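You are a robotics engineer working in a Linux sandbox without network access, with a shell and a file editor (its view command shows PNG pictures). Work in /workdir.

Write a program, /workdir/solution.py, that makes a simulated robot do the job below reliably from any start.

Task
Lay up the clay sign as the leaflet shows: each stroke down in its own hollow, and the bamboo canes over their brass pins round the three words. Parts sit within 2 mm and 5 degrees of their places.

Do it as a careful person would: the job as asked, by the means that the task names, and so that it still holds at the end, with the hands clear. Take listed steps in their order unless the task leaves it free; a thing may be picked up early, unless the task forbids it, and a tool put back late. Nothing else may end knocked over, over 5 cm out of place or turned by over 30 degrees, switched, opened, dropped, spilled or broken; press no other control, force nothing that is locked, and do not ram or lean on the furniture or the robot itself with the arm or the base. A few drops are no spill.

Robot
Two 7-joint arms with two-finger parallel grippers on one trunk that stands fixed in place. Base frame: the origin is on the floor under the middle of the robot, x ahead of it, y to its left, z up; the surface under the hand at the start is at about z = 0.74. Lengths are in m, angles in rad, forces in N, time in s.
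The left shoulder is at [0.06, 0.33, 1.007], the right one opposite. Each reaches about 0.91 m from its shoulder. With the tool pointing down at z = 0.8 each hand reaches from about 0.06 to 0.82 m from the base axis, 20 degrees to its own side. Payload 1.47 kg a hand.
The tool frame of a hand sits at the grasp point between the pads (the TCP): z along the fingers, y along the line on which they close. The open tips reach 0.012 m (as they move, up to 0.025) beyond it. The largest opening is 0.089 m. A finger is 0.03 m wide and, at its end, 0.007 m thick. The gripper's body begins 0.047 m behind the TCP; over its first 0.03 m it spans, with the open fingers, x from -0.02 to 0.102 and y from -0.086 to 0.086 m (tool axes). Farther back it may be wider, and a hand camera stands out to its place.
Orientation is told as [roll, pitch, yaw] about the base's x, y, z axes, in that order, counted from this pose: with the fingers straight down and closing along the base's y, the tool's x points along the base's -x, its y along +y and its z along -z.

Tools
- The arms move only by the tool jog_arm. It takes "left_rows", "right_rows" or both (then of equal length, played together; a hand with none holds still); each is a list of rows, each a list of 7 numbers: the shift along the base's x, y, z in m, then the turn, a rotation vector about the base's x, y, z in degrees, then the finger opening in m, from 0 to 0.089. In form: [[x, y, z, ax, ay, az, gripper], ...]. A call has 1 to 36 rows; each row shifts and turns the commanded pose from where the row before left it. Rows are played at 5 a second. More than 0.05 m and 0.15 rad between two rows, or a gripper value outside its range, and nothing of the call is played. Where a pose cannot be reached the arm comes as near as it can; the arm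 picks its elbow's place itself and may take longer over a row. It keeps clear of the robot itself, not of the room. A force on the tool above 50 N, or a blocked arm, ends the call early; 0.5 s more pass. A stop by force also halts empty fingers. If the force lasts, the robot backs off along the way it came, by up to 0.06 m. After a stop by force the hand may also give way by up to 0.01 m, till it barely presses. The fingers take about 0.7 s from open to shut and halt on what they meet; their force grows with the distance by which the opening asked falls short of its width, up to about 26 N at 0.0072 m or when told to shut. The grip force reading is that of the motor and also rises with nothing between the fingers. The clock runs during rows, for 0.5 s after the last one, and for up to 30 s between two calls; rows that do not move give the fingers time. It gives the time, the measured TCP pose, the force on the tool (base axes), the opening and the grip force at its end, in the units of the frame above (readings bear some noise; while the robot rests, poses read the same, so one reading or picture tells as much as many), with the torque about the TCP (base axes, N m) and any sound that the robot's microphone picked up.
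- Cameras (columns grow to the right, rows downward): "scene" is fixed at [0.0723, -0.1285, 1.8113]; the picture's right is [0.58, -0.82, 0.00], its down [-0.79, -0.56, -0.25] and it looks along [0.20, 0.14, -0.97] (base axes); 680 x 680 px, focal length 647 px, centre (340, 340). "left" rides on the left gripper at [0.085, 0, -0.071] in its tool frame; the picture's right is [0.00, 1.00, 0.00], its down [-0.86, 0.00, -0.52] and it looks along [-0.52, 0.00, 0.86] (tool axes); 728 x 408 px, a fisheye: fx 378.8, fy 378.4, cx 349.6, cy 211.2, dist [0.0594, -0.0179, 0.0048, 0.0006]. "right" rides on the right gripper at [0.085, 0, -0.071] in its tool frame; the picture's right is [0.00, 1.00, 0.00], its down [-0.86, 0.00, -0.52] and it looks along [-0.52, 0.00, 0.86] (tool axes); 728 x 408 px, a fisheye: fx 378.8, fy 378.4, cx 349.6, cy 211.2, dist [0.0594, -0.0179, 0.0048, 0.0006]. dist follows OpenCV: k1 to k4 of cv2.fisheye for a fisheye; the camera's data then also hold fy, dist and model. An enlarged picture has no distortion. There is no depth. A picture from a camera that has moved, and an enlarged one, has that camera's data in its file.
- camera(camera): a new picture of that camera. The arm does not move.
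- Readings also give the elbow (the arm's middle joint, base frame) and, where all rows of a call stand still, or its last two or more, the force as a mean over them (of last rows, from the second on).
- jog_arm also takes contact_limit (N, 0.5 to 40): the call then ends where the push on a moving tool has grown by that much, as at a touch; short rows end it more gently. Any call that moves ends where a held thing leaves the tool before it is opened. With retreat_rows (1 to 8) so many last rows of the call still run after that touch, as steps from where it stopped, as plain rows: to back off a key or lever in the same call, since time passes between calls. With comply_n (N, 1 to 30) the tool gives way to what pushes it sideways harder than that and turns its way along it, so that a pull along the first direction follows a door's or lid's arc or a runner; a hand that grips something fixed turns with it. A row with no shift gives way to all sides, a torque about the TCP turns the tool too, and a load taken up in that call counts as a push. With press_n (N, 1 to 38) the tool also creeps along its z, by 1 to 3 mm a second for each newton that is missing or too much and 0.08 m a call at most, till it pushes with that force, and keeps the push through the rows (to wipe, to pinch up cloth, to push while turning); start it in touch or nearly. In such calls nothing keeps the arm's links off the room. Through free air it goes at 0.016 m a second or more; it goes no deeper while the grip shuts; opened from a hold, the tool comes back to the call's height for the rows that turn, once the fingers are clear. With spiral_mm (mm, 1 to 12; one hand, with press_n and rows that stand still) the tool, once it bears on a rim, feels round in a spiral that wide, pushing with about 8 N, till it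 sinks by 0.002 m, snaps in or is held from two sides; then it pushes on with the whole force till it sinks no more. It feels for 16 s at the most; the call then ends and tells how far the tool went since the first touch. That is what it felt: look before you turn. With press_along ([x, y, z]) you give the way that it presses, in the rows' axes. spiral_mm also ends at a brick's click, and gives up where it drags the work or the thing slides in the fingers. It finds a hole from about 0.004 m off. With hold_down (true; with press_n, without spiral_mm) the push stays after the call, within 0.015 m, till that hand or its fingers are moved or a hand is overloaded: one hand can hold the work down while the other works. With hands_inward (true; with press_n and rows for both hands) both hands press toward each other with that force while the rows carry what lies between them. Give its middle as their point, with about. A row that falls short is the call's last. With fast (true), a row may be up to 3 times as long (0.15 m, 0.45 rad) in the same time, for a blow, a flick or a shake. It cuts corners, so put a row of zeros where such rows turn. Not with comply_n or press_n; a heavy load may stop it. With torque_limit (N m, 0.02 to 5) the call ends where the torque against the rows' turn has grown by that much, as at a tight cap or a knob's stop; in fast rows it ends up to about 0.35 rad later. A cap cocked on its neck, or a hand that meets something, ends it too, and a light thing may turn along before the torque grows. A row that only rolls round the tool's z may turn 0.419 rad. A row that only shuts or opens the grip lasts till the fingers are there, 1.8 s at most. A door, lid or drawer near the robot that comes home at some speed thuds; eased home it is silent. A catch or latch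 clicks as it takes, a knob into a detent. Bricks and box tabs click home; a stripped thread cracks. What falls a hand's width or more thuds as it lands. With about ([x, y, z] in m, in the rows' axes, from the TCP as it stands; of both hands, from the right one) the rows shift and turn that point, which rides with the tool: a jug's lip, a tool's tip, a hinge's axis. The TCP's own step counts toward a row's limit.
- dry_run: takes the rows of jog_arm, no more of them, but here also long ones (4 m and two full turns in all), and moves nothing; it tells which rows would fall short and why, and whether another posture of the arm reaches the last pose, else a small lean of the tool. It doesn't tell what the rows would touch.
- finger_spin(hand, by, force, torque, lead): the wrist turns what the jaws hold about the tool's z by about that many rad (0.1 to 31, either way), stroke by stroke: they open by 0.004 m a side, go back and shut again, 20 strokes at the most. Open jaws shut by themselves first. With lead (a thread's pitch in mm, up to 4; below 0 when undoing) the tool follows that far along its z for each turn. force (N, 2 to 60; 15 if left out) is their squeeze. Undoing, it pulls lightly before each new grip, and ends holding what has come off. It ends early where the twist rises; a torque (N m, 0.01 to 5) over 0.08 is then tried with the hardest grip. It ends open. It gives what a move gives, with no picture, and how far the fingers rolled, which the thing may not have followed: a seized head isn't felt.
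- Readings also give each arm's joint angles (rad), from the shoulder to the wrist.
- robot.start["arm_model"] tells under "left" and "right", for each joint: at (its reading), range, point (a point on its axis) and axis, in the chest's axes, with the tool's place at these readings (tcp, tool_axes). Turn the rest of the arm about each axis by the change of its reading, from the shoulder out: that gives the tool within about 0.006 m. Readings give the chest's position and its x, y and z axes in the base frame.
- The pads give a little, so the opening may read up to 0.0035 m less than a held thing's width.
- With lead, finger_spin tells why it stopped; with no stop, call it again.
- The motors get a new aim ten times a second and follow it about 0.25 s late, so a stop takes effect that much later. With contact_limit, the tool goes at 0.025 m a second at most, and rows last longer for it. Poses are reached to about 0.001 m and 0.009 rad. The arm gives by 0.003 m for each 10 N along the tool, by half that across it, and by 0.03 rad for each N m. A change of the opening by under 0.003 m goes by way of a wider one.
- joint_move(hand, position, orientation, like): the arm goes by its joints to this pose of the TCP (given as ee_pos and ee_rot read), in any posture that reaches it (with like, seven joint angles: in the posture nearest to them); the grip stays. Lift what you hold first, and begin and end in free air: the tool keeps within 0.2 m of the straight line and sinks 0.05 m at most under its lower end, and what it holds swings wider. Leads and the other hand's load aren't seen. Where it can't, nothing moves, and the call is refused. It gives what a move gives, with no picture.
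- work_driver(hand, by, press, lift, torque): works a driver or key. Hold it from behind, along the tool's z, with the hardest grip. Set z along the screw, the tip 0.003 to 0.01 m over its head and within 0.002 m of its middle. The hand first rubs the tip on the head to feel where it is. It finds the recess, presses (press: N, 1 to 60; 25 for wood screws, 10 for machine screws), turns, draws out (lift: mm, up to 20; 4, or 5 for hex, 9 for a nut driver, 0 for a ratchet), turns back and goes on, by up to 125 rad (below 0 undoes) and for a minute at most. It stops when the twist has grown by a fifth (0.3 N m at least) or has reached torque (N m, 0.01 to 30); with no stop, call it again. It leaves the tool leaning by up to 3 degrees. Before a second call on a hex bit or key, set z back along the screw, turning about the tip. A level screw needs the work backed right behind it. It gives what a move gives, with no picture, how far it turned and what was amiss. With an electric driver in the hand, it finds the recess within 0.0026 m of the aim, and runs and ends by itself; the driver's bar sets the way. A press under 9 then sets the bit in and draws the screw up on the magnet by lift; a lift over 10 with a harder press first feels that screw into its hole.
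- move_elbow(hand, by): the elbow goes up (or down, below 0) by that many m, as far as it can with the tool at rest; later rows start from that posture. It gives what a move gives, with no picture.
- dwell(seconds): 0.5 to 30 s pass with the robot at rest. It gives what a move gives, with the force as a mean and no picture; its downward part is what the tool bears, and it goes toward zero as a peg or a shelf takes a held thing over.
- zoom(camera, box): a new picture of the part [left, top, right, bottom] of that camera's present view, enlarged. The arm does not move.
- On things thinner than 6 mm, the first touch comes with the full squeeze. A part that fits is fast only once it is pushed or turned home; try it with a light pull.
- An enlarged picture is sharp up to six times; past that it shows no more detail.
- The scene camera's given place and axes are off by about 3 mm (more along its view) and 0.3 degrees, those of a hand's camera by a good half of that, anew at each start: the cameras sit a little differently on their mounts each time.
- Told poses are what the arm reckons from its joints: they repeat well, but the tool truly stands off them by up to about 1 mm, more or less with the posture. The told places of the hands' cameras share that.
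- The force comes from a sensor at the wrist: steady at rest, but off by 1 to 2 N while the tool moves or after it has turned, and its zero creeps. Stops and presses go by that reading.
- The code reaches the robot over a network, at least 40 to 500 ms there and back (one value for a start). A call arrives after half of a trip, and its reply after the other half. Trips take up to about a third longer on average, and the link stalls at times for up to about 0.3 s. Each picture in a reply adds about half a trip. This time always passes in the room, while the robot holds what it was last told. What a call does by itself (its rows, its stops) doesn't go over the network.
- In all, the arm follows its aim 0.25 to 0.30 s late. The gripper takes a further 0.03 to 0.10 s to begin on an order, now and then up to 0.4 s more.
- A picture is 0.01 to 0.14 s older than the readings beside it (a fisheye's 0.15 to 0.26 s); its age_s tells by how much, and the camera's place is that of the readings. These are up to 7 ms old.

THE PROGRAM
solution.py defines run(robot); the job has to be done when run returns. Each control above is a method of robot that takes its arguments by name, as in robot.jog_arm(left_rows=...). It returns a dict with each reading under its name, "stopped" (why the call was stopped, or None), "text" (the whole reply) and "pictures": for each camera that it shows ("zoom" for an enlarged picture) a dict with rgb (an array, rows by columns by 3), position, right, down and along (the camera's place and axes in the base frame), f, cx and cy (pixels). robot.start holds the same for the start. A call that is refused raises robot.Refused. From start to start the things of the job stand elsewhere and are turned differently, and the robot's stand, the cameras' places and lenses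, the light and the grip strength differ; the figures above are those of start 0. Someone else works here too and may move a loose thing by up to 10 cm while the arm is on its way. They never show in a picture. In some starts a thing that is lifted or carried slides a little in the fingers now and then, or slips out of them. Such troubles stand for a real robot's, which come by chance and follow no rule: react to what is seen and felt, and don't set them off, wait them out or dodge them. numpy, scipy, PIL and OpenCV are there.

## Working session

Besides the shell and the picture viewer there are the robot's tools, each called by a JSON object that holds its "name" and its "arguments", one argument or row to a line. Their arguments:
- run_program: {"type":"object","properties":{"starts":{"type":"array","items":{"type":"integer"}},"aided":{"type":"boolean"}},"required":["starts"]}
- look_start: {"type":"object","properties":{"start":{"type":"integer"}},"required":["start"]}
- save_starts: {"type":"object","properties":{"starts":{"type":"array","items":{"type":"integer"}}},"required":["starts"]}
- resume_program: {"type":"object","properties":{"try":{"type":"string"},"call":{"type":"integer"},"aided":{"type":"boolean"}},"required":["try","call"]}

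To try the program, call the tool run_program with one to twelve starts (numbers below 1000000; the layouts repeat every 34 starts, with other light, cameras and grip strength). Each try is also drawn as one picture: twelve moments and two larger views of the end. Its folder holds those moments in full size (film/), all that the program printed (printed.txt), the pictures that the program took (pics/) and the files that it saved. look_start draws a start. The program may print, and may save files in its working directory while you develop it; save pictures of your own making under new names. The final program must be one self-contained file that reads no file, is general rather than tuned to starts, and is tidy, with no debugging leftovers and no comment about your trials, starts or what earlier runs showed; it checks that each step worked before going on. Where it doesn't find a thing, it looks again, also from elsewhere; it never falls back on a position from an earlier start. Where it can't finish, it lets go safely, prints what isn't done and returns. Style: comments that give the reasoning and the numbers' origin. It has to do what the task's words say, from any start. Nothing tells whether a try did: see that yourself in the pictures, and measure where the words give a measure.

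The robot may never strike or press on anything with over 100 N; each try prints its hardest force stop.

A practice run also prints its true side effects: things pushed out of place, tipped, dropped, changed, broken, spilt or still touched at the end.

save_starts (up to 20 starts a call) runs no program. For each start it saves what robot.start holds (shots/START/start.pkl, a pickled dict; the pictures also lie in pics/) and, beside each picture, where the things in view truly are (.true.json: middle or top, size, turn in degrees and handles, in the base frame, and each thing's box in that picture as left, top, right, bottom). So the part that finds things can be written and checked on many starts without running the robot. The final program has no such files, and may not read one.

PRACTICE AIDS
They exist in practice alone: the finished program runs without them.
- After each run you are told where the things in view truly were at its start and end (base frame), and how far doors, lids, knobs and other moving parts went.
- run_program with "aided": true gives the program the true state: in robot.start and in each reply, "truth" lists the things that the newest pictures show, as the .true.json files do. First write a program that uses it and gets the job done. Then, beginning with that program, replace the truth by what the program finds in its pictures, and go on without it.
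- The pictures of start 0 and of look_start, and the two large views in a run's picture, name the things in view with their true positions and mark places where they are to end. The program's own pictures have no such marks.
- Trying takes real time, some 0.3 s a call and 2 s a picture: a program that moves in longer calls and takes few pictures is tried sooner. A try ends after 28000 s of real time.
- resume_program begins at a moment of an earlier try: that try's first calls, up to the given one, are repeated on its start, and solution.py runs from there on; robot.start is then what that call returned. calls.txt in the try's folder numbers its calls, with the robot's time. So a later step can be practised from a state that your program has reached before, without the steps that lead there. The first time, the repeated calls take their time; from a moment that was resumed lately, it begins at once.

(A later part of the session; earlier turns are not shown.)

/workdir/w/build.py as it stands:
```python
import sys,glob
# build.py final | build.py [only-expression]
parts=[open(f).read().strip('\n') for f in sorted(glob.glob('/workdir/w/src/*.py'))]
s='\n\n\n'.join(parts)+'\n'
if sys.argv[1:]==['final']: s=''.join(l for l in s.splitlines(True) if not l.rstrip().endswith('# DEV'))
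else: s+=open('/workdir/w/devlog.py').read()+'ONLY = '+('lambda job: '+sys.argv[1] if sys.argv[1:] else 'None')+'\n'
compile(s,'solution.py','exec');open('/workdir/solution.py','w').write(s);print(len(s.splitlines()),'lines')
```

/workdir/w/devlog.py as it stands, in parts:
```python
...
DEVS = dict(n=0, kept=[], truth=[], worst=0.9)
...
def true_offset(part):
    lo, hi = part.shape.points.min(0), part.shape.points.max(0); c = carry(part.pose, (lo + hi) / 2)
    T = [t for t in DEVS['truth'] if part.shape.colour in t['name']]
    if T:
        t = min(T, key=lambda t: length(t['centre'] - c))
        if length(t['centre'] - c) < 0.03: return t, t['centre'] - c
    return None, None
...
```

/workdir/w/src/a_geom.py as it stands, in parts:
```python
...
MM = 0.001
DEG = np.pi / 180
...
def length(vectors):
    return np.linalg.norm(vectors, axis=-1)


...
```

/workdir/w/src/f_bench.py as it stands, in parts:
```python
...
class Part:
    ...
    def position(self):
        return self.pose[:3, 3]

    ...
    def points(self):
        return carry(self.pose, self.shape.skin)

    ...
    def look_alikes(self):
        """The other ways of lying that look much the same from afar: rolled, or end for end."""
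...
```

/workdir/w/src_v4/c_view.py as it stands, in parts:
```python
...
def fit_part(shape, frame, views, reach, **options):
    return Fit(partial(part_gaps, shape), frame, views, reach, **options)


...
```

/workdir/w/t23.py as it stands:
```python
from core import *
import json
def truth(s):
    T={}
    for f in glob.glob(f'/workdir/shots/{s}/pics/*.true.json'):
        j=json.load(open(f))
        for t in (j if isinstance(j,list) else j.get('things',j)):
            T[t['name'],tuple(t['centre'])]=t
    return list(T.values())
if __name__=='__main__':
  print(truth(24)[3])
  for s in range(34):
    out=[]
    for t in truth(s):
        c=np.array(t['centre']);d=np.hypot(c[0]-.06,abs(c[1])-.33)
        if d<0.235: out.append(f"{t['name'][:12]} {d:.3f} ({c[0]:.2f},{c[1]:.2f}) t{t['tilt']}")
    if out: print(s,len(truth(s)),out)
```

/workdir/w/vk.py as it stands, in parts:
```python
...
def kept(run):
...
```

```bash
cd /workdir/w && cat > t31.py <<'EOF'
from vk import *
for run in sys.argv[1:]:
  for k in kept(run):
    if k['tag']!='inspect': continue
    part=Part(k['shape'],k['pose'])
    if part.upright or part.position[2]>.79: continue
    V=k['get']();DEVS['truth']=k['truth'];out=[]
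    for frame in [part.pose]+part.look_alikes():
        f=fit_part(part.shape,frame,V,8*MM,spread=(.01,.1),slack=.3*MM,blur=part.shape.blur);p=Part(part.shape,f.pose);t,e=true_offset(p)
        out.append(f"{f.misfit:.1f}/t{p.tilt/DEG:.0f}/e{length(e)/MM if t else -1:.1f}/z{(p.points[:,2].min()-.74)/MM:.0f}")
    print(run,k['n'],part.shape.name[:11],*out)
EOF
export OMP_NUM_THREADS=1 OPENBLAS_NUM_THREADS=1; (python mock.py "[28]" &  python t31.py 13.103 13.58 13.56 13.55 13.30 13.26 13.6 13.63 13.50 12.1 12.21 12.22 12.9 12.11 12.14; wait)
```

```text
28 315s [] lifts 6 downs 0
13.103 60 short blue  9.2/t29/e1.9/z-6 16.9/t39/e1.7/z-9 2.0/t1/e0.6/z-0
13.103 62 short blue  7.9/t30/e1.6/z-6 21.5/t4/e4.8/z-1 0.9/t1/e0.7/z-0
13.103 66 short blue  5.5/t14/e6.1/z-0 28.4/t6/e29.5/z25 2.5/t3/e4.3/z3
13.103 70 short blue  16.5/t16/e3.3/z1 20.6/t18/e2.6/z-1 4.7/t1/e0.4/z6
13.103 74 short blue  4.5/t1/e0.5/z6 16.8/t14/e2.1/z4 16.4/t15/e3.8/z1
13.103 76 short blue  1.9/t0/e1.3/z6 13.5/t30/e0.9/z-1 7.8/t29/e1.4/z1
13.58 82 short red s 1.1/t1/e1.0/z1 14.3/t9/e3.3/z-0 16.4/t23/e2.9/z-6
13.58 84 short red s 1.2/t1/e1.5/z1 13.2/t32/e0.6/z-6 8.2/t22/e3.4/z-5
13.58 105 short cane 2.5/t3/e1.2/z-0 12.5/t0/e1.5/z-2 7.1/t1/e1.8/z-1
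13.58 107 short cane 2.4/t2/e1.0/z-0 10.9/t21/e2.5/z-0 6.6/t4/e1.9/z-2
13.58 123 short cane 2.8/t2/e0.6/z-0 10.1/t23/e2.0/z-2 5.4/t1/e2.2/z1
13.56 58 short blue  3.5/t2/e0.8/z1 19.4/t5/e5.0/z-0 8.9/t29/e2.8/z-5
13.56 60 short blue  2.0/t0/e0.3/z0 12.5/t24/e0.8/z-7 6.3/t29/e2.5/z-5
13.55 103 drop red st 1.0/t2/e1.3/z0 21.0/t5/e3.6/z-1 8.1/t21/e3.2/z-5
13.30 79 drop red st 1.3/t1/e0.7/z1 18.2/t13/e2.3/z-1 11.3/t8/e2.2/z-2
13.26 69 curved red  2.0/t1/e0.5/z0 22.2/t8/e4.2/z-4 15.3/t11/e2.3/z-3 24.1/t7/e1.5/z-1 14.5/t12/e3.5/z2 16.3/t7/e5.4/z-5
13.6 94 short cane 3.5/t2/e0.9/z-1 10.4/t26/e1.2/z-3 5.5/t7/e0.7/z0
13.63 65 curved red  2.7/t1/e1.3/z1 22.5/t11/e3.5/z-4 16.8/t10/e1.7/z-3 21.0/t8/e2.7/z-2 12.7/t3/e4.2/z1 15.2/t11/e3.9/z-5
13.63 67 curved red  3.2/t1/e1.4/z1 22.9/t12/e3.5/z-5 17.2/t12/e0.3/z-1 18.5/t13/e2.9/z-3 15.3/t4/e3.1/z-0 17.5/t13/e4.5/z-6
13.63 95 short cane 3.5/t3/e1.3/z0 12.3/t19/e5.0/z2 6.5/t8/e1.0/z-0
13.50 42 short green 3.8/t1/e1.7/z-1 16.6/t6/e1.4/z-4
13.50 44 short green 0.8/t0/e1.6/z0 13.3/t3/e3.9/z0
12.1 60 short blue  2.8/t1/e2.1/z-1 13.2/t37/e1.1/z-7 8.5/t30/e1.4/z-5
12.1 64 short blue  3.8/t5/e1.6/z-1 15.1/t23/e2.0/z-8 12.0/t30/e1.4/z-5
12.1 66 short blue  1.9/t0/e1.0/z1 15.6/t12/e2.7/z-2 14.6/t16/e2.8/z-4
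12.1 68 short blue  4.9/t1/e1.5/z1 16.8/t26/e1.0/z-6 10.8/t29/e1.7/z-4
12.1 72 short blue  4.3/t1/e1.3/z-0 14.0/t33/e0.8/z-7 8.0/t30/e1.5/z-6
12.1 76 short blue  2.2/t3/e1.5/z-0 12.9/t23/e2.1/z-8 12.3/t30/e1.3/z-6
12.1 78 short blue  3.8/t1/e1.3/z0 22.6/t5/e3.7/z-0 8.8/t30/e1.1/z-5
12.1 82 short blue  3.3/t5/e1.5/z-0 15.3/t22/e1.9/z-8 15.0/t15/e3.3/z-1
12.1 84 short blue  1.7/t0/e1.1/z1 15.2/t11/e2.8/z-1 14.7/t17/e2.2/z-4
12.1 86 short blue  4.4/t1/e2.1/z-0 16.4/t29/e1.7/z-7 10.4/t30/e1.4/z-5
12.1 90 short blue  2.7/t4/e1.5/z-0 15.9/t24/e1.6/z-7 13.7/t16/e3.2/z-1
12.1 92 short blue  1.9/t0/e0.9/z1 15.1/t13/e2.4/z-2 14.4/t17/e2.7/z-5
12.1 94 short blue  4.9/t1/e1.4/z0 16.1/t27/e1.0/z-7 10.7/t29/e1.5/z-5
12.1 98 short blue  4.6/t4/e1.7/z-0 13.9/t17/e2.7/z-8 18.3/t16/e2.7/z-1
12.1 100 short blue  4.5/t2/e1.7/z0 16.7/t27/e1.3/z-7 9.4/t30/e1.3/z-5
12.1 104 short blue  3.4/t5/e1.5/z-0 15.1/t23/e2.1/z-8 14.7/t15/e3.2/z-1
12.1 106 short blue  2.1/t1/e1.0/z0 15.6/t12/e2.3/z-2 14.8/t16/e3.4/z-5
12.1 108 short blue  4.8/t1/e1.6/z0 17.4/t26/e1.3/z-7 10.8/t30/e1.4/z-5
12.1 112 short blue  5.7/t3/e1.7/z-0 15.2/t20/e2.3/z-8 17.7/t17/e2.6/z-2
12.1 114 short blue  4.5/t2/e1.8/z-0 16.4/t33/e0.8/z-7 11.0/t29/e1.5/z-5
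12.1 118 short blue  3.8/t4/e1.9/z-0 15.0/t23/e2.1/z-8 15.4/t14/e3.4/z-0
12.1 120 short blue  1.9/t1/e0.9/z0 15.0/t12/e2.6/z-2 14.2/t17/e2.5/z-5
12.1 122 short blue  4.5/t2/e1.6/z0 16.1/t31/e0.8/z-6 10.6/t29/e1.1/z-5
12.1 166 long cane 1.5/t48/e-1.0/z-0 6.1/t29/e-1.0/z-2 3.1/t33/e-1.0/z-3
12.1 176 long cane 1.2/t50/e-1.0/z0 2.6/t39/e-1.0/z-1 4.0/t33/e-1.0/z-2
12.21 73 drop red st 0.9/t1/e1.3/z0 19.1/t12/e3.9/z-2 12.1/t5/e2.3/z-1
12.21 75 drop red st 2.4/t1/e0.6/z0 18.3/t29/e1.8/z-5 13.2/t22/e3.4/z-0
12.21 79 drop red st 1.2/t1/e1.2/z0 19.3/t19/e2.9/z-3 11.5/t1/e2.2/z-0
12.21 81 drop red st 2.4/t0/e0.4/z0 17.4/t32/e1.9/z-5 13.5/t22/e3.3/z-0
12.21 85 drop red st 1.2/t1/e1.4/z0 18.9/t20/e3.0/z-3 11.7/t0/e2.2/z-0
12.21 87 drop red st 1.3/t2/e1.4/z-0 22.1/t5/e4.3/z-1 11.7/t14/e3.1/z-4
12.21 89 drop red st 3.0/t1/e0.6/z0 18.2/t31/e2.1/z-5 13.3/t21/e3.5/z-0
12.21 93 drop red st 1.2/t1/e1.2/z-0 19.0/t21/e2.5/z-3 11.5/t1/e2.2/z-0
12.21 95 drop red st 1.3/t1/e1.4/z0 22.5/t2/e4.9/z1 13.5/t4/e2.3/z-0
12.21 97 drop red st 2.3/t0/e0.5/z-0 17.4/t32/e1.6/z-6 13.2/t21/e2.9/z-1
12.21 101 drop red st 1.0/t1/e1.2/z0 18.7/t20/e2.9/z-3 11.3/t2/e2.2/z-0
12.21 103 drop red st 2.2/t0/e1.2/z1 20.0/t27/e2.2/z-5 12.7/t22/e4.2/z0
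12.21 107 drop red st 1.5/t2/e1.3/z-0 19.4/t22/e2.6/z-4 12.1/t5/e2.6/z-2
12.21 109 drop red st 2.6/t2/e1.4/z-0 22.9/t6/e4.3/z-1 11.1/t15/e3.2/z-5
12.21 113 drop red st 2.4/t1/e0.8/z0 16.4/t34/e2.6/z-5 10.3/t21/e3.7/z-0
12.21 117 drop red st 2.5/t1/e0.7/z0 19.9/t26/e1.4/z-5 13.5/t21/e3.2/z-0
12.21 121 drop red st 3.0/t1/e1.2/z0 19.3/t21/e2.5/z-4 11.0/t2/e2.2/z-1
12.21 123 drop red st 3.9/t2/e1.6/z-0 23.5/t5/e4.2/z-1 12.8/t5/e2.6/z-1
12.21 127 drop red st 2.9/t2/e1.3/z-0 19.6/t21/e2.7/z-3 12.0/t2/e2.4/z-1
12.21 129 drop red st 2.3/t1/e1.5/z1 19.6/t28/e2.6/z-4 13.7/t22/e4.5/z1
12.21 143 short cane 9.1/t15/e2.9/z7 2.4/t0/e1.9/z6 13.1/t19/e2.7/z6
12.21 163 drop red st 2.3/t1/e0.7/z0 17.5/t31/e2.2/z-5 13.1/t21/e3.5/z-0
12.21 167 drop red st 3.6/t1/e1.4/z0 20.2/t23/e2.9/z-3 12.3/t2/e2.3/z-0
12.21 169 drop red st 2.2/t0/e1.1/z1 17.0/t33/e2.9/z-5 12.4/t22/e4.3/z0
12.21 173 drop red st 3.7/t1/e1.1/z-0 20.6/t21/e2.3/z-4 12.4/t2/e2.1/z-1
12.21 175 drop red st 4.2/t2/e1.3/z0 24.0/t5/e4.3/z-1 13.5/t5/e2.2/z-0
12.21 177 drop red st 2.7/t1/e0.7/z0 20.2/t25/e1.7/z-5 12.7/t21/e3.7/z0
12.21 181 drop red st 4.0/t1/e1.2/z-0 22.5/t22/e2.5/z-4 12.4/t2/e2.3/z-1
12.21 183 drop red st 2.7/t0/e0.4/z-0 16.4/t33/e2.0/z-5 13.3/t21/e3.1/z-0
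12.22 57 short blue  4.0/t0/e0.7/z1 22.3/t4/e4.8/z1 9.4/t29/e1.5/z-5
12.22 59 short blue  5.2/t0/e0.5/z1 16.2/t31/e0.2/z-6 9.5/t29/e1.7/z-5
12.22 63 short blue  4.8/t5/e0.8/z0 14.2/t25/e0.5/z-7 12.1/t30/e2.5/z-5
12.22 65 short blue  6.1/t0/e0.3/z0 15.9/t33/e0.2/z-7 8.7/t29/e1.7/z-6
12.22 69 short blue  5.9/t3/e0.6/z0 13.8/t16/e2.0/z-7 17.9/t18/e3.3/z-2
12.22 71 short blue  5.1/t1/e0.6/z1 15.8/t33/e0.5/z-6 10.1/t29/e1.6/z-5
12.22 75 short blue  4.7/t2/e0.5/z0 13.8/t17/e2.1/z-7 17.5/t18/e3.2/z-2
12.22 77 short blue  5.4/t0/e0.5/z1 16.9/t24/e0.3/z-7 9.7/t29/e1.5/z-5
12.22 81 short blue  5.8/t4/e0.9/z-1 15.2/t23/e2.2/z-8 12.6/t29/e1.9/z-6
12.22 83 short blue  5.6/t0/e1.0/z-0 17.2/t27/e1.0/z-7 9.4/t29/e1.4/z-6
12.22 87 short blue  4.6/t5/e0.5/z-0 14.3/t25/e1.3/z-7 12.0/t29/e1.9/z-5
12.22 89 short blue  5.5/t1/e0.5/z1 16.6/t30/e0.2/z-6 9.0/t29/e1.5/z-5
12.22 93 short blue  4.9/t4/e0.4/z-0 13.5/t20/e1.6/z-7 16.2/t18/e2.9/z-2
12.22 95 short blue  4.7/t0/e0.6/z0 16.0/t32/e0.4/z-7 9.3/t29/e1.7/z-5
12.22 99 short blue  5.2/t6/e0.6/z-0 14.3/t23/e1.0/z-7 12.0/t30/e2.0/z-5
12.22 101 short blue  4.7/t1/e0.4/z0 17.5/t25/e0.7/z-7 11.1/t29/e1.7/z-5
12.22 105 short blue  3.6/t3/e0.8/z0 14.1/t17/e1.8/z-7 18.4/t17/e3.6/z-1
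12.22 107 short blue  6.0/t0/e0.5/z1 17.5/t23/e0.7/z-7 11.8/t29/e1.8/z-5
12.22 111 short blue  6.6/t5/e0.7/z-1 15.8/t16/e2.5/z-8 11.3/t30/e1.6/z-6
12.22 113 short blue  6.5/t2/e1.2/z0 17.4/t33/e0.8/z-6 10.3/t27/e1.1/z-5
12.22 161 short blue  9.5/t8/e1.0/z-1 17.8/t18/e1.8/z-7 12.4/t31/e1.4/z-6
12.22 163 short blue  7.1/t1/e0.7/z0 16.8/t22/e1.0/z-7 12.1/t24/e1.3/z-4
12.22 167 short blue  6.2/t5/e1.0/z0 15.5/t17/e1.3/z-7 11.2/t31/e1.9/z-6
12.22 169 short blue  5.5/t1/e0.8/z1 17.4/t26/e0.2/z-6 10.7/t28/e1.2/z-5
12.22 173 short blue  12.0/t7/e0.8/z-1 18.4/t19/e1.5/z-7 14.3/t29/e2.0/z-5
12.22 175 short blue  7.8/t2/e0.7/z0 18.9/t32/e0.7/z-6 10.7/t25/e1.4/z-4
12.22 179 short blue  11.0/t6/e0.7/z-0 17.9/t19/e1.5/z-7 14.1/t29/e1.9/z-5
12.22 181 short blue  9.4/t1/e1.3/z-0 18.7/t31/e1.7/z-8 11.4/t25/e1.0/z-5
12.9 55 curved blue 3.9/t2/e1.0/z1 22.1/t1/e1.5/z-0 16.7/t12/e1.4/z-2 23.2/t4/e3.1/z-3 12.7/t11/e3.0/z2 16.8/t10/e2.2/z-2
12.9 57 curved blue 2.5/t1/e0.4/z0 20.7/t13/e2.4/z-3 14.4/t11/e1.6/z-2 23.2/t12/e4.0/z-5 13.7/t12/e1.3/z1 18.1/t8/e3.0/z-3
12.9 100 short cane 2.1/t4/e1.1/z-1 8.6/t29/e1.5/z-2 3.5/t5/e1.3/z-0
12.11 77 drop red st 1.8/t1/e1.9/z-0 22.6/t3/e3.6/z-0 11.4/t14/e3.9/z-4
12.11 81 drop red st 1.8/t1/e2.0/z-1 23.0/t5/e3.4/z-1 12.1/t10/e3.9/z-4
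12.11 85 drop red st 1.8/t1/e1.9/z-1 23.2/t5/e3.4/z-1 11.7/t18/e3.9/z-5
12.11 89 drop red st 1.9/t1/e1.8/z-0 22.6/t5/e3.5/z-1 11.6/t19/e3.7/z-5
12.11 93 drop red st 1.8/t1/e1.8/z-0 22.5/t4/e3.4/z-0 11.2/t16/e3.7/z-4
12.11 97 drop red st 1.5/t1/e2.0/z-0 23.2/t4/e3.6/z-1 12.4/t6/e3.5/z-3
12.11 101 drop red st 1.8/t1/e2.0/z-1 23.3/t3/e3.5/z-0 13.0/t7/e3.7/z-3
12.11 105 drop red st 1.6/t1/e2.0/z-0 22.9/t4/e3.6/z-1 11.8/t19/e3.9/z-5
12.11 109 drop red st 1.8/t1/e1.8/z-0 22.9/t4/e3.5/z-1 12.0/t16/e3.6/z-4
12.11 113 drop red st 1.7/t1/e2.3/z-1 23.5/t4/e3.4/z-1 12.9/t6/e3.9/z-3
12.11 115 drop red st 1.9/t6/e2.4/z-2 14.8/t16/e18.2/z14 4.7/t12/e0.6/z-1
12.14 106 drop red st 1.5/t1/e1.5/z1 18.9/t27/e1.2/z-3
12.14 110 drop red st 1.4/t1/e1.6/z1 19.5/t27/e1.7/z-3
12.14 112 drop red st 1.1/t1/e1.1/z7 17.3/t29/e1.4/z4
12.14 114 drop red st 1.0/t3/e1.2/z5 11.3/t25/e22.1/z23
```

```bash
cd /workdir/w && export OMP_NUM_THREADS=1 OPENBLAS_NUM_THREADS=1; time python mock.py "list(range(34))" | grep -v "\[\] lifts"; python build.py
```

```text
1 350s ['short blue slow 7'] lifts 6 downs 1
4 359s ['short cane slow 8', 'short cane slow 7'] lifts 5 downs 0
5 310s ['drop red slow 9'] lifts 5 downs 0
6 330s ['short cane slow 7'] lifts 7 downs 0
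11 313s ['drop red slow 6'] lifts 5 downs 0
12 339s ['long green lean 20/0'] lifts 10 downs 1
14 365s ['short red lean 20/0', 'drop red slow 8'] lifts 8 downs 2
15 319s ['short red lean 11/5'] lifts 4 downs 1
16 346s ['short green lean 21/5', 'angled blue lean 10/0'] lifts 13 downs 2
19 333s ['drop red lean 10/0'] lifts 8 downs 1
21 355s ['drop red slow 10'] lifts 11 downs 1
22 367s ['short green lean 25/15', 'short blue slow 12'] lifts 6 downs 1
23 335s ['curved blue lean 10/10'] lifts 7 downs 1
24 383s ['short green lean 22/20', 'short cane lean 20/0', 'short cane slow 6'] lifts 12 downs 2
     short red j4 l pick.travel -0.06 [ 222  395  823    0    0 -167]
33 319s ['short red lean 20/0'] lifts 5 downs 1
2084 lines
real	5m58.188s
user	11m24.197s
sys	0m1.849s
```

{"name": "run_program", "arguments": {
  "starts": [28,2,3,5,8,10,17,18,20,25,31,32],
  "aided": true
}}

```text
start 28: the program ran to its end; ended at 727 s after 376 calls; force stops 0; side effects: none; picture: runs/014_start28/film.png
truly, at the start (base frame, m): three-square sign middle [0.475, 0.16, 0.756], turned -90.0 degrees; long straight green stroke middle [0.421, 0.459, 0.753], turned 46.0 degrees; angled green stroke middle [0.656, 0.545, 0.747], turned -34.0 degrees; short straight green stroke middle [0.368, 0.554, 0.753], turned 9.0 degrees; hooked blue stroke middle [0.352, -0.237, 0.753], turned 24.0 degrees; angled blue stroke middle [0.337, 0.481, 0.753], turned -107.0 degrees; short blue stroke middle [0.335, -0.096, 0.753], turned 58.0 degrees; curved blue stroke middle [0.487, 0.49, 0.753], turned -87.0 degrees; drop red stroke middle [0.515, -0.079, 0.753], turned 1.0 degrees; short red stroke middle [0.257, 0.469, 0.753], turned -10.0 degrees; long curved red stroke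 middle [0.435, -0.133, 0.753], turned -8.0 degrees; curved red stroke middle [0.423, -0.231, 0.753], turned -79.0 degrees; short bamboo cane middle [0.231, 0.248, 0.752], turned 107.0 degrees; short bamboo cane middle [0.36, 0.16, 0.753], turned -90.0 degrees; short bamboo cane middle [0.36, 0.015, 0.753], turned -90.0 degrees; short bamboo cane middle [0.256, -0.215, 0.753], turned -125.0 degrees
truly, at the end (base frame, m): three-square sign middle [0.476, 0.16, 0.756], turned -90.0 degrees; long straight green stroke middle [0.485, 0.285, 0.76], turned -90.0 degrees; angled green stroke middle [0.463, 0.293, 0.76], turned -90.0 degrees; short straight green stroke middle [0.464, 0.25, 0.76], turned -90.0 degrees; hooked blue stroke middle [0.475, 0.165, 0.76], turned -90.0 degrees; angled blue stroke middle [0.473, 0.186, 0.76], turned -90.0 degrees; short blue stroke middle [0.497, 0.134, 0.761], turned -90.0 degrees; curved blue stroke middle [0.461, 0.131, 0.761], turned -90.0 degrees; drop red stroke middle [0.485, 0.063, 0.761], turned -90.0 degrees; short red stroke middle [0.495, 0.003, 0.761], turned -90.0 degrees; long curved red stroke middle [0.477, 0.052, 0.761], turned -90.0 degrees; curved red stroke middle [0.453, 0.008, 0.761], turned -89.0 degrees; short bamboo cane middle [0.475, 0.097, 0.761], turned 0.0 degrees; short bamboo cane middle [0.476, 0.349, 0.76], turned -180.0 degrees; short bamboo cane middle [0.476, 0.223, 0.76], turned 0.0 degrees; short bamboo cane middle [0.476, -0.029, 0.761], turned -180.0 degrees
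real 783 cpu 51 pictures 113
The sign is laid up.

start 2: the program ran to its end; ended at 562 s after 348 calls; force stops 0; side effects: none; picture: runs/014_start2/film.png
truly, at the start (base frame, m): three-square sign middle [0.525, 0.11, 0.756], turned -90.0 degrees; long straight green stroke middle [0.497, 0.518, 0.751], turned 58.0 degrees; angled green stroke middle [0.394, 0.372, 0.753], turned 75.0 degrees; short straight green stroke middle [0.55, 0.348, 0.753], turned -64.0 degrees; hooked blue stroke middle [0.316, -0.151, 0.753], turned 158.0 degrees; angled blue stroke middle [0.388, 0.521, 0.749], turned 111.0 degrees; short blue stroke middle [0.493, -0.129, 0.753], turned -7.0 degrees; curved blue stroke middle [0.575, 0.452, 0.753], turned -79.0 degrees; drop red stroke middle [0.314, -0.259, 0.753], turned 107.0 degrees; short red stroke middle [0.286, 0.478, 0.753], turned 85.0 degrees; long curved red stroke middle [0.58, -0.169, 0.753], turned -125.0 degrees; curved red stroke middle [0.399, -0.32, 0.747], turned 139.0 degrees; short bamboo cane middle [0.627, 0.408, 0.753], turned -5.0 degrees; short bamboo cane middle [0.41, 0.11, 0.753], turned -90.0 degrees; short bamboo cane middle [0.409, -0.101, 0.753], turned -91.0 degrees; short bamboo cane middle [0.456, -0.253, 0.753], turned 101.0 degrees
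truly, at the end (base frame, m): three-square sign middle [0.528, 0.11, 0.756], turned -90.0 degrees; long straight green stroke middle [0.537, 0.236, 0.76], turned 90.0 degrees; angled green stroke middle [0.516, 0.243, 0.76], turned -90.0 degrees; short straight green stroke middle [0.515, 0.201, 0.76], turned -90.0 degrees; hooked blue stroke middle [0.527, 0.114, 0.76], turned -89.0 degrees; angled blue stroke middle [0.526, 0.136, 0.76], turned -90.0 degrees; short blue stroke middle [0.55, 0.084, 0.761], turned -90.0 degrees; curved blue stroke middle [0.514, 0.082, 0.761], turned -90.0 degrees; drop red stroke middle [0.538, 0.013, 0.761], turned -90.0 degrees; short red stroke middle [0.548, -0.047, 0.761], turned -90.0 degrees; long curved red stroke middle [0.53, 0.002, 0.761], turned -90.0 degrees; curved red stroke middle [0.506, -0.042, 0.761], turned -90.0 degrees; short bamboo cane middle [0.527, 0.298, 0.76], turned 0.0 degrees; short bamboo cane middle [0.528, 0.172, 0.76], turned 0.0 degrees; short bamboo cane middle [0.528, 0.047, 0.761], turned -180.0 degrees; short bamboo cane middle [0.528, -0.079, 0.761], turned -180.0 degrees
real 830 cpu 50 pictures 103
The sign is laid up.

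start 3: the program ran to its end; ended at 645 s after 355 calls; force stops 0; side effects: none; picture: runs/014_start3/film.png
truly, at the start (base frame, m): three-square sign middle [0.475, 0.11, 0.756], turned -90.0 degrees; long straight green stroke middle [0.466, 0.394, 0.753], turned 12.0 degrees; angled green stroke middle [0.304, 0.521, 0.751], turned -7.0 degrees; short straight green stroke middle [0.29, 0.44, 0.753], turned -40.0 degrees; hooked blue stroke middle [0.435, -0.178, 0.753], turned -155.0 degrees; angled blue stroke middle [0.57, 0.495, 0.753], turned 2.0 degrees; short blue stroke middle [0.354, -0.141, 0.753], turned 160.0 degrees; curved blue stroke middle [0.556, 0.413, 0.753], turned 173.0 degrees; drop red stroke middle [0.442, -0.247, 0.753], turned 59.0 degrees; short red stroke middle [0.406, 0.372, 0.753], turned -40.0 degrees; long curved red stroke middle [0.53, -0.169, 0.753], turned -125.0 degrees; curved red stroke middle [0.444, -0.305, 0.75], turned -84.0 degrees; short bamboo cane middle [0.36, 0.255, 0.753], turned -90.0 degrees; short bamboo cane middle [0.36, 0.11, 0.753], turned -90.0 degrees; short bamboo cane middle [0.36, -0.035, 0.753], turned -90.0 degrees; short bamboo cane middle [0.26, -0.248, 0.753], turned 68.0 degrees
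truly, at the end (base frame, m): three-square sign middle [0.477, 0.11, 0.756], turned -90.0 degrees; long straight green stroke middle [0.486, 0.237, 0.76], turned -90.0 degrees; angled green stroke middle [0.464, 0.243, 0.76], turned -90.0 degrees; short straight green stroke middle [0.464, 0.202, 0.76], turned -90.0 degrees; hooked blue stroke middle [0.476, 0.115, 0.76], turned -90.0 degrees; angled blue stroke middle [0.475, 0.136, 0.76], turned -91.0 degrees; short blue stroke middle [0.499, 0.085, 0.76], turned -90.0 degrees; curved blue stroke middle [0.462, 0.082, 0.76], turned -90.0 degrees; drop red stroke middle [0.487, 0.014, 0.76], turned -90.0 degrees; short red stroke middle [0.497, -0.046, 0.76], turned -89.0 degrees; long curved red stroke middle [0.479, 0.003, 0.76], turned -90.0 degrees; curved red stroke middle [0.454, -0.041, 0.76], turned -89.0 degrees; short bamboo cane middle [0.476, 0.3, 0.76], turned 0.0 degrees; short bamboo cane middle [0.477, 0.174, 0.76], turned 0.0 degrees; short bamboo cane middle [0.477, 0.047, 0.76], turned 0.0 degrees; short bamboo cane middle [0.477, -0.079, 0.76], turned -180.0 degrees
real 814 cpu 52 pictures 106
The sign is laid up.

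start 5: the program ran to its end; ended at 606 s after 352 calls; force stops 0; side effects: none; picture: runs/014_start5/film.png
truly, at the start (base frame, m): three-square sign middle [0.525, 0.11, 0.756], turned -90.0 degrees; long straight green stroke middle [0.296, 0.508, 0.753], turned 70.0 degrees; angled green stroke middle [0.517, 0.497, 0.753], turned 42.0 degrees; short straight green stroke middle [0.408, 0.34, 0.753], turned -101.0 degrees; hooked blue stroke middle [0.506, -0.28, 0.754], turned -176.0 degrees; angled blue stroke middle [0.555, 0.346, 0.753], turned 86.0 degrees; short blue stroke middle [0.533, -0.13, 0.753], turned 176.0 degrees; curved blue stroke middle [0.764, 0.389, 0.747], turned 145.0 degrees; drop red stroke middle [0.47, -0.118, 0.753], turned -51.0 degrees; short red stroke middle [0.308, 0.342, 0.753], turned -140.0 degrees; long curved red stroke middle [0.376, -0.297, 0.747], turned -67.0 degrees; curved red stroke middle [0.354, -0.16, 0.753], turned -131.0 degrees; short bamboo cane middle [0.316, 0.416, 0.753], turned 164.0 degrees; short bamboo cane middle [0.404, 0.255, 0.753], turned 105.0 degrees; short bamboo cane middle [0.416, -0.126, 0.753], turned -91.0 degrees; short bamboo cane middle [0.306, -0.205, 0.754], turned -90.0 degrees
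truly, at the end (base frame, m): three-square sign middle [0.527, 0.11, 0.756], turned -90.0 degrees; long straight green stroke middle [0.537, 0.236, 0.76], turned 90.0 degrees; angled green stroke middle [0.515, 0.243, 0.76], turned -90.0 degrees; short straight green stroke middle [0.515, 0.201, 0.76], turned -90.0 degrees; hooked blue stroke middle [0.527, 0.115, 0.76], turned -90.0 degrees; angled blue stroke middle [0.525, 0.136, 0.76], turned -90.0 degrees; short blue stroke middle [0.549, 0.085, 0.761], turned -90.0 degrees; curved blue stroke middle [0.513, 0.081, 0.761], turned -90.0 degrees; drop red stroke middle [0.537, 0.013, 0.761], turned -89.0 degrees; short red stroke middle [0.547, -0.046, 0.761], turned -90.0 degrees; long curved red stroke middle [0.529, 0.002, 0.761], turned -90.0 degrees; curved red stroke middle [0.504, -0.042, 0.761], turned -90.0 degrees; short bamboo cane middle [0.528, -0.079, 0.761], turned -180.0 degrees; short bamboo cane middle [0.527, 0.299, 0.76], turned 180.0 degrees; short bamboo cane middle [0.526, 0.173, 0.76], turned 0.0 degrees; short bamboo cane middle [0.527, 0.047, 0.761], turned 1.0 degrees
real 746 cpu 59 pictures 107
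The sign is laid up.

start 8: the program ran to its end; ended at 552 s after 351 calls; force stops 0; side effects: none; picture: runs/014_start8/film.png
truly, at the start (base frame, m): three-square sign middle [0.525, 0.11, 0.756], turned -90.0 degrees; long straight green stroke middle [0.577, 0.475, 0.753], turned -92.0 degrees; angled green stroke middle [0.445, 0.374, 0.753], turned -104.0 degrees; short straight green stroke middle [0.274, 0.252, 0.747], turned -174.0 degrees; hooked blue stroke middle [0.407, -0.075, 0.753], turned 163.0 degrees; angled blue stroke middle [0.438, 0.476, 0.753], turned -172.0 degrees; short blue stroke middle [0.502, -0.264, 0.753], turned -172.0 degrees; curved blue stroke middle [0.379, 0.411, 0.753], turned 75.0 degrees; drop red stroke middle [0.501, -0.176, 0.753], turned -57.0 degrees; short red stroke middle [0.534, 0.369, 0.753], turned 53.0 degrees; long curved red stroke middle [0.58, -0.169, 0.753], turned -125.0 degrees; curved red stroke middle [0.377, -0.323, 0.747], turned -135.0 degrees; short bamboo cane middle [0.324, 0.514, 0.752], turned -143.0 degrees; short bamboo cane middle [0.41, 0.11, 0.753], turned -90.0 degrees; short bamboo cane middle [0.454, -0.25, 0.753], turned 103.0 degrees; short bamboo cane middle [0.288, -0.186, 0.753], turned -67.0 degrees
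truly, at the end (base frame, m): three-square sign middle [0.526, 0.11, 0.756], turned -90.0 degrees; long straight green stroke middle [0.536, 0.236, 0.76], turned -90.0 degrees; angled green stroke middle [0.514, 0.243, 0.76], turned -90.0 degrees; short straight green stroke middle [0.514, 0.201, 0.76], turned -90.0 degrees; hooked blue stroke middle [0.525, 0.115, 0.76], turned -90.0 degrees; angled blue stroke middle [0.524, 0.136, 0.76], turned -90.0 degrees; short blue stroke middle [0.548, 0.084, 0.76], turned -90.0 degrees; curved blue stroke middle [0.512, 0.082, 0.76], turned -91.0 degrees; drop red stroke middle [0.537, 0.013, 0.76], turned -90.0 degrees; short red stroke middle [0.545, -0.046, 0.76], turned -90.0 degrees; long curved red stroke middle [0.528, 0.002, 0.76], turned -90.0 degrees; curved red stroke middle [0.502, -0.041, 0.76], turned -90.0 degrees; short bamboo cane middle [0.526, 0.173, 0.76], turned 180.0 degrees; short bamboo cane middle [0.526, 0.299, 0.76], turned 0.0 degrees; short bamboo cane middle [0.526, 0.047, 0.76], turned -180.0 degrees; short bamboo cane middle [0.526, -0.079, 0.76], turned 0.0 degrees
real 746 cpu 46 pictures 106
The sign is laid up.

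start 10: the program ran to its end; ended at 822 s after 398 calls; force stops 0; side effects: none; picture: runs/014_start10/film.png
truly, at the start (base frame, m): three-square sign middle [0.471, 0.113, 0.756], turned -89.0 degrees; long straight green stroke middle [0.444, 0.467, 0.753], turned -175.0 degrees; angled green stroke middle [0.531, 0.405, 0.753], turned -8.0 degrees; short straight green stroke middle [0.646, 0.401, 0.747], turned 74.0 degrees; hooked blue stroke middle [0.264, -0.119, 0.753], turned -93.0 degrees; angled blue stroke middle [0.449, 0.358, 0.753], turned 165.0 degrees; short blue stroke middle [0.301, -0.312, 0.747], turned 36.0 degrees; curved blue stroke middle [0.262, 0.366, 0.753], turned 18.0 degrees; drop red stroke middle [0.337, -0.121, 0.753], turned -142.0 degrees; short red stroke middle [0.387, 0.45, 0.753], turned -5.0 degrees; long curved red stroke middle [0.44, -0.335, 0.747], turned 90.0 degrees; curved red stroke middle [0.362, -0.295, 0.751], turned 91.0 degrees; short bamboo cane middle [0.28, 0.419, 0.753], turned -166.0 degrees; short bamboo cane middle [0.356, 0.112, 0.753], turned -89.0 degrees; short bamboo cane middle [0.358, -0.033, 0.753], turned -89.0 degrees; short bamboo cane middle [0.311, -0.2, 0.753], turned -30.0 degrees
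truly, at the end (base frame, m): three-square sign middle [0.472, 0.113, 0.756], turned -89.0 degrees; long straight green stroke middle [0.481, 0.239, 0.76], turned 91.0 degrees; angled green stroke middle [0.459, 0.246, 0.76], turned -89.0 degrees; short straight green stroke middle [0.458, 0.204, 0.76], turned 90.0 degrees; hooked blue stroke middle [0.471, 0.118, 0.76], turned -90.0 degrees; angled blue stroke middle [0.47, 0.139, 0.76], turned -90.0 degrees; short blue stroke middle [0.495, 0.087, 0.76], turned -90.0 degrees; curved blue stroke middle [0.458, 0.084, 0.76], turned -89.0 degrees; drop red stroke middle [0.483, 0.016, 0.761], turned -89.0 degrees; short red stroke middle [0.494, -0.044, 0.761], turned -89.0 degrees; long curved red stroke middle [0.475, 0.005, 0.761], turned -89.0 degrees; curved red stroke middle [0.451, -0.038, 0.761], turned -90.0 degrees; short bamboo cane middle [0.475, -0.076, 0.761], turned -179.0 degrees; short bamboo cane middle [0.47, 0.303, 0.76], turned 1.0 degrees; short bamboo cane middle [0.472, 0.176, 0.76], turned 0.0 degrees; short bamboo cane middle [0.473, 0.05, 0.76], turned 1.0 degrees
real 854 cpu 65 pictures 122
The sign is laid up.

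start 17: the program ran to its end; ended at 718 s after 386 calls; force stops 0; side effects: none; picture: runs/014_start17/film.png
truly, at the start (base frame, m): three-square sign middle [0.475, 0.11, 0.756], turned -90.0 degrees; long straight green stroke middle [0.583, 0.462, 0.751], turned -145.0 degrees; angled green stroke middle [0.433, 0.414, 0.753], turned -75.0 degrees; short straight green stroke middle [0.523, 0.485, 0.753], turned 160.0 degrees; hooked blue stroke middle [0.249, -0.151, 0.753], turned 153.0 degrees; angled blue stroke middle [0.348, 0.416, 0.753], turned 75.0 degrees; short blue stroke middle [0.262, -0.289, 0.753], turned 10.0 degrees; curved blue stroke middle [0.358, 0.347, 0.753], turned -168.0 degrees; drop red stroke middle [0.519, -0.308, 0.747], turned -123.0 degrees; short red stroke middle [0.266, 0.449, 0.753], turned 90.0 degrees; long curved red stroke middle [0.53, -0.169, 0.753], turned -124.0 degrees; curved red stroke middle [0.38, -0.195, 0.753], turned 148.0 degrees; short bamboo cane middle [0.36, 0.255, 0.753], turned -90.0 degrees; short bamboo cane middle [0.358, 0.13, 0.753], turned -97.0 degrees; short bamboo cane middle [0.423, -0.31, 0.751], turned 36.0 degrees; short bamboo cane middle [0.349, -0.083, 0.753], turned -82.0 degrees
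truly, at the end (base frame, m): three-square sign middle [0.476, 0.109, 0.756], turned -90.0 degrees; long straight green stroke middle [0.486, 0.236, 0.76], turned 90.0 degrees; angled green stroke middle [0.463, 0.243, 0.76], turned -90.0 degrees; short straight green stroke middle [0.463, 0.2, 0.76], turned 91.0 degrees; hooked blue stroke middle [0.474, 0.114, 0.76], turned -90.0 degrees; angled blue stroke middle [0.473, 0.135, 0.76], turned -90.0 degrees; short blue stroke middle [0.497, 0.083, 0.761], turned -89.0 degrees; curved blue stroke middle [0.462, 0.08, 0.761], turned -90.0 degrees; drop red stroke middle [0.485, 0.012, 0.761], turned -91.0 degrees; short red stroke middle [0.495, -0.048, 0.761], turned -90.0 degrees; long curved red stroke middle [0.477, 0.001, 0.761], turned -90.0 degrees; curved red stroke middle [0.452, -0.042, 0.761], turned -90.0 degrees; short bamboo cane middle [0.476, 0.298, 0.76], turned 0.0 degrees; short bamboo cane middle [0.475, 0.172, 0.76], turned 0.0 degrees; short bamboo cane middle [0.476, -0.08, 0.761], turned -180.0 degrees; short bamboo cane middle [0.475, 0.046, 0.761], turned 0.0 degrees
real 872 cpu 55 pictures 113
The sign is laid up.

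start 18: the program ran to its end; ended at 608 s after 357 calls; force stops 0; side effects: none; picture: runs/014_start18/film.png
truly, at the start (base frame, m): three-square sign middle [0.515, 0.114, 0.756], turned -90.0 degrees; long straight green stroke middle [0.689, 0.5, 0.747], turned -54.0 degrees; angled green stroke middle [0.646, 0.421, 0.75], turned -107.0 degrees; short straight green stroke middle [0.5, 0.441, 0.753], turned 73.0 degrees; hooked blue stroke middle [0.426, -0.238, 0.753], turned 100.0 degrees; angled blue stroke middle [0.42, 0.508, 0.753], turned 74.0 degrees; short blue stroke middle [0.345, -0.312, 0.747], turned -169.0 degrees; curved blue stroke middle [0.413, 0.386, 0.753], turned 3.0 degrees; drop red stroke middle [0.328, -0.153, 0.753], turned -100.0 degrees; short red stroke middle [0.288, 0.397, 0.753], turned 4.0 degrees; long curved red stroke middle [0.57, -0.165, 0.753], turned -125.0 degrees; curved red stroke middle [0.526, -0.324, 0.747], turned -116.0 degrees; short bamboo cane middle [0.401, 0.259, 0.753], turned -90.0 degrees; short bamboo cane middle [0.4, 0.114, 0.753], turned -90.0 degrees; short bamboo cane middle [0.4, -0.031, 0.753], turned -90.0 degrees; short bamboo cane middle [0.297, -0.2, 0.753], turned -90.0 degrees
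truly, at the end (base frame, m): three-square sign middle [0.517, 0.115, 0.756], turned -90.0 degrees; long straight green stroke middle [0.526, 0.241, 0.76], turned -90.0 degrees; angled green stroke middle [0.505, 0.247, 0.76], turned -90.0 degrees; short straight green stroke middle [0.505, 0.206, 0.76], turned 90.0 degrees; hooked blue stroke middle [0.517, 0.12, 0.76], turned -90.0 degrees; angled blue stroke middle [0.515, 0.14, 0.76], turned -91.0 degrees; short blue stroke middle [0.539, 0.089, 0.76], turned -89.0 degrees; curved blue stroke middle [0.503, 0.086, 0.76], turned -90.0 degrees; drop red stroke middle [0.527, 0.017, 0.761], turned -90.0 degrees; short red stroke middle [0.537, -0.042, 0.761], turned -90.0 degrees; long curved red stroke middle [0.519, 0.007, 0.761], turned -90.0 degrees; curved red stroke middle [0.494, -0.037, 0.761], turned -90.0 degrees; short bamboo cane middle [0.517, 0.304, 0.76], turned 0.0 degrees; short bamboo cane middle [0.517, 0.178, 0.76], turned -180.0 degrees; short bamboo cane middle [0.517, 0.052, 0.76], turned 0.0 degrees; short bamboo cane middle [0.517, -0.074, 0.761], turned 0.0 degrees
real 714 cpu 56 pictures 111
The sign is laid up.

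start 20: the program ran to its end; ended at 556 s after 347 calls; force stops 0; side effects: none; picture: runs/014_start20/film.png
truly, at the start (base frame, m): three-square sign middle [0.475, 0.16, 0.756], turned -90.0 degrees; long straight green stroke middle [0.585, 0.485, 0.751], turned 158.0 degrees; angled green stroke middle [0.248, 0.56, 0.753], turned 78.0 degrees; short straight green stroke middle [0.539, 0.453, 0.753], turned 174.0 degrees; hooked blue stroke middle [0.372, -0.094, 0.754], turned -72.0 degrees; angled blue stroke middle [0.479, 0.561, 0.753], turned -22.0 degrees; short blue stroke middle [0.476, -0.21, 0.754], turned 99.0 degrees; curved blue stroke middle [0.561, 0.558, 0.753], turned 121.0 degrees; drop red stroke middle [0.433, -0.252, 0.747], turned 111.0 degrees; short red stroke middle [0.422, 0.484, 0.753], turned -34.0 degrees; long curved red stroke middle [0.53, -0.118, 0.754], turned -124.0 degrees; curved red stroke middle [0.408, -0.198, 0.754], turned 21.0 degrees; short bamboo cane middle [0.278, 0.443, 0.753], turned -151.0 degrees; short bamboo cane middle [0.423, 0.418, 0.753], turned -163.0 degrees; short bamboo cane middle [0.357, 0.049, 0.754], turned -71.0 degrees; short bamboo cane middle [0.269, -0.23, 0.754], turned 37.0 degrees
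truly, at the end (base frame, m): three-square sign middle [0.477, 0.16, 0.756], turned -90.0 degrees; long straight green stroke middle [0.486, 0.286, 0.76], turned -89.0 degrees; angled green stroke middle [0.464, 0.293, 0.76], turned -90.0 degrees; short straight green stroke middle [0.465, 0.251, 0.76], turned 90.0 degrees; hooked blue stroke middle [0.476, 0.164, 0.76], turned -89.0 degrees; angled blue stroke middle [0.475, 0.186, 0.76], turned -90.0 degrees; short blue stroke middle [0.499, 0.134, 0.76], turned -90.0 degrees; curved blue stroke middle [0.463, 0.131, 0.76], turned -91.0 degrees; drop red stroke middle [0.487, 0.063, 0.76], turned -90.0 degrees; short red stroke middle [0.497, 0.004, 0.76], turned -90.0 degrees; long curved red stroke middle [0.479, 0.052, 0.76], turned -90.0 degrees; curved red stroke middle [0.454, 0.008, 0.76], turned -90.0 degrees; short bamboo cane middle [0.477, -0.029, 0.76], turned -180.0 degrees; short bamboo cane middle [0.476, 0.349, 0.76], turned 180.0 degrees; short bamboo cane middle [0.477, 0.223, 0.76], turned 0.0 degrees; short bamboo cane middle [0.477, 0.097, 0.76], turned 0.0 degrees
real 768 cpu 48 pictures 102
The sign is laid up.

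start 25: the program ran to its end; ended at 667 s after 390 calls; force stops 0; side effects: none; picture: runs/014_start25/film.png
truly, at the start (base frame, m): three-square sign middle [0.575, 0.11, 0.756], turned -90.0 degrees; long straight green stroke middle [0.493, 0.464, 0.753], turned -70.0 degrees; angled green stroke middle [0.545, 0.39, 0.753], turned -57.0 degrees; short straight green stroke middle [0.347, 0.366, 0.753], turned -101.0 degrees; hooked blue stroke middle [0.362, -0.225, 0.753], turned -161.0 degrees; angled blue stroke middle [0.355, 0.454, 0.753], turned -38.0 degrees; short blue stroke middle [0.465, -0.128, 0.753], turned 146.0 degrees; curved blue stroke middle [0.728, 0.371, 0.747], turned 42.0 degrees; drop red stroke middle [0.456, -0.176, 0.754], turned 50.0 degrees; short red stroke middle [0.421, 0.481, 0.753], turned -128.0 degrees; long curved red stroke middle [0.63, -0.169, 0.754], turned -125.0 degrees; curved red stroke middle [0.509, -0.188, 0.754], turned -49.0 degrees; short bamboo cane middle [0.46, 0.255, 0.753], turned -90.0 degrees; short bamboo cane middle [0.46, 0.11, 0.753], turned -90.0 degrees; short bamboo cane middle [0.46, -0.035, 0.753], turned -90.0 degrees; short bamboo cane middle [0.487, -0.289, 0.753], turned -10.0 degrees
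truly, at the end (base frame, m): three-square sign middle [0.576, 0.109, 0.756], turned -90.0 degrees; long straight green stroke middle [0.586, 0.236, 0.76], turned -90.0 degrees; angled green stroke middle [0.564, 0.242, 0.76], turned -90.0 degrees; short straight green stroke middle [0.564, 0.201, 0.76], turned -90.0 degrees; hooked blue stroke middle [0.576, 0.114, 0.76], turned -90.0 degrees; angled blue stroke middle [0.574, 0.135, 0.76], turned -90.0 degrees; short blue stroke middle [0.599, 0.083, 0.76], turned -91.0 degrees; curved blue stroke middle [0.562, 0.081, 0.76], turned -91.0 degrees; drop red stroke middle [0.587, 0.013, 0.76], turned -90.0 degrees; short red stroke middle [0.596, -0.047, 0.76], turned -90.0 degrees; long curved red stroke middle [0.579, 0.001, 0.76], turned -90.0 degrees; curved red stroke middle [0.553, -0.042, 0.76], turned -91.0 degrees; short bamboo cane middle [0.577, 0.298, 0.76], turned 0.0 degrees; short bamboo cane middle [0.577, 0.172, 0.76], turned 0.0 degrees; short bamboo cane middle [0.577, 0.046, 0.76], turned 0.0 degrees; short bamboo cane middle [0.576, -0.08, 0.76], turned 0.0 degrees
real 869 cpu 57 pictures 114
The sign is laid up.

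start 31: the program ran to its end; ended at 623 s after 353 calls; force stops 0; side effects: none; picture: runs/014_start31/film.png
truly, at the start (base frame, m): three-square sign middle [0.525, 0.16, 0.756], turned -90.0 degrees; long straight green stroke middle [0.646, 0.42, 0.75], turned 47.0 degrees; angled green stroke middle [0.561, 0.501, 0.753], turned -3.0 degrees; short straight green stroke middle [0.353, 0.432, 0.753], turned 163.0 degrees; hooked blue stroke middle [0.419, -0.16, 0.754], turned 74.0 degrees; angled blue stroke middle [0.304, 0.518, 0.753], turned 172.0 degrees; short blue stroke middle [0.561, -0.202, 0.754], turned -102.0 degrees; curved blue stroke middle [0.687, 0.506, 0.747], turned -81.0 degrees; drop red stroke middle [0.327, -0.15, 0.754], turned -155.0 degrees; short red stroke middle [0.294, 0.434, 0.753], turned -109.0 degrees; long curved red stroke middle [0.502, -0.117, 0.754], turned -176.0 degrees; curved red stroke middle [0.486, -0.235, 0.754], turned 88.0 degrees; short bamboo cane middle [0.41, 0.564, 0.753], turned -33.0 degrees; short bamboo cane middle [0.41, 0.16, 0.753], turned -90.0 degrees; short bamboo cane middle [0.406, -0.027, 0.753], turned -108.0 degrees; short bamboo cane middle [0.324, -0.232, 0.754], turned 69.0 degrees
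truly, at the end (base frame, m): three-square sign middle [0.525, 0.16, 0.756], turned -90.0 degrees; long straight green stroke middle [0.535, 0.286, 0.76], turned -90.0 degrees; angled green stroke middle [0.514, 0.292, 0.76], turned -90.0 degrees; short straight green stroke middle [0.513, 0.251, 0.76], turned 90.0 degrees; hooked blue stroke middle [0.524, 0.165, 0.76], turned -90.0 degrees; angled blue stroke middle [0.523, 0.185, 0.76], turned -91.0 degrees; short blue stroke middle [0.547, 0.133, 0.76], turned -90.0 degrees; curved blue stroke middle [0.511, 0.131, 0.76], turned -89.0 degrees; drop red stroke middle [0.536, 0.063, 0.76], turned -90.0 degrees; short red stroke middle [0.545, 0.003, 0.76], turned -90.0 degrees; long curved red stroke middle [0.527, 0.051, 0.76], turned -90.0 degrees; curved red stroke middle [0.502, 0.009, 0.76], turned -90.0 degrees; short bamboo cane middle [0.525, -0.029, 0.76], turned 180.0 degrees; short bamboo cane middle [0.525, 0.349, 0.76], turned -180.0 degrees; short bamboo cane middle [0.526, 0.223, 0.76], turned 0.0 degrees; short bamboo cane middle [0.525, 0.096, 0.76], turned 0.0 degrees
real 754 cpu 53 pictures 107
The sign is laid up.

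start 32: the program ran to its end; ended at 658 s after 359 calls; force stops 0; side effects: none; picture: runs/014_start32/film.png
truly, at the start (base frame, m): three-square sign middle [0.475, 0.11, 0.756], turned -90.0 degrees; long straight green stroke middle [0.543, 0.419, 0.753], turned 56.0 degrees; angled green stroke middle [0.408, 0.493, 0.751], turned -96.0 degrees; short straight green stroke middle [0.48, 0.393, 0.753], turned -175.0 degrees; hooked blue stroke middle [0.35, -0.308, 0.75], turned -61.0 degrees; angled blue stroke middle [0.409, 0.38, 0.753], turned 171.0 degrees; short blue stroke middle [0.461, -0.289, 0.754], turned -153.0 degrees; curved blue stroke middle [0.641, 0.419, 0.747], turned 135.0 degrees; drop red stroke middle [0.298, -0.224, 0.753], turned 103.0 degrees; short red stroke middle [0.258, 0.433, 0.753], turned -83.0 degrees; long curved red stroke middle [0.53, -0.169, 0.753], turned -125.0 degrees; curved red stroke middle [0.423, -0.163, 0.753], turned -50.0 degrees; short bamboo cane middle [0.36, 0.255, 0.753], turned -90.0 degrees; short bamboo cane middle [0.36, 0.11, 0.753], turned -90.0 degrees; short bamboo cane middle [0.36, -0.035, 0.753], turned -90.0 degrees; short bamboo cane middle [0.257, -0.205, 0.753], turned -90.0 degrees
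truly, at the end (base frame, m): three-square sign middle [0.476, 0.109, 0.756], turned -90.0 degrees; long straight green stroke middle [0.486, 0.235, 0.76], turned -90.0 degrees; angled green stroke middle [0.464, 0.242, 0.76], turned -90.0 degrees; short straight green stroke middle [0.464, 0.2, 0.76], turned -89.0 degrees; hooked blue stroke middle [0.476, 0.114, 0.761], turned -90.0 degrees; angled blue stroke middle [0.474, 0.135, 0.76], turned -90.0 degrees; short blue stroke middle [0.499, 0.082, 0.761], turned -90.0 degrees; curved blue stroke middle [0.463, 0.08, 0.761], turned -91.0 degrees; drop red stroke middle [0.487, 0.012, 0.761], turned -90.0 degrees; short red stroke middle [0.497, -0.048, 0.761], turned -90.0 degrees; long curved red stroke middle [0.479, 0.001, 0.761], turned -90.0 degrees; curved red stroke middle [0.454, -0.042, 0.761], turned -90.0 degrees; short bamboo cane middle [0.476, 0.298, 0.76], turned 0.0 degrees; short bamboo cane middle [0.477, 0.172, 0.76], turned 0.0 degrees; short bamboo cane middle [0.477, 0.046, 0.761], turned 180.0 degrees; short bamboo cane middle [0.478, -0.08, 0.761], turned 0.0 degrees
real 800 cpu 51 pictures 110
The sign is laid up.
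```

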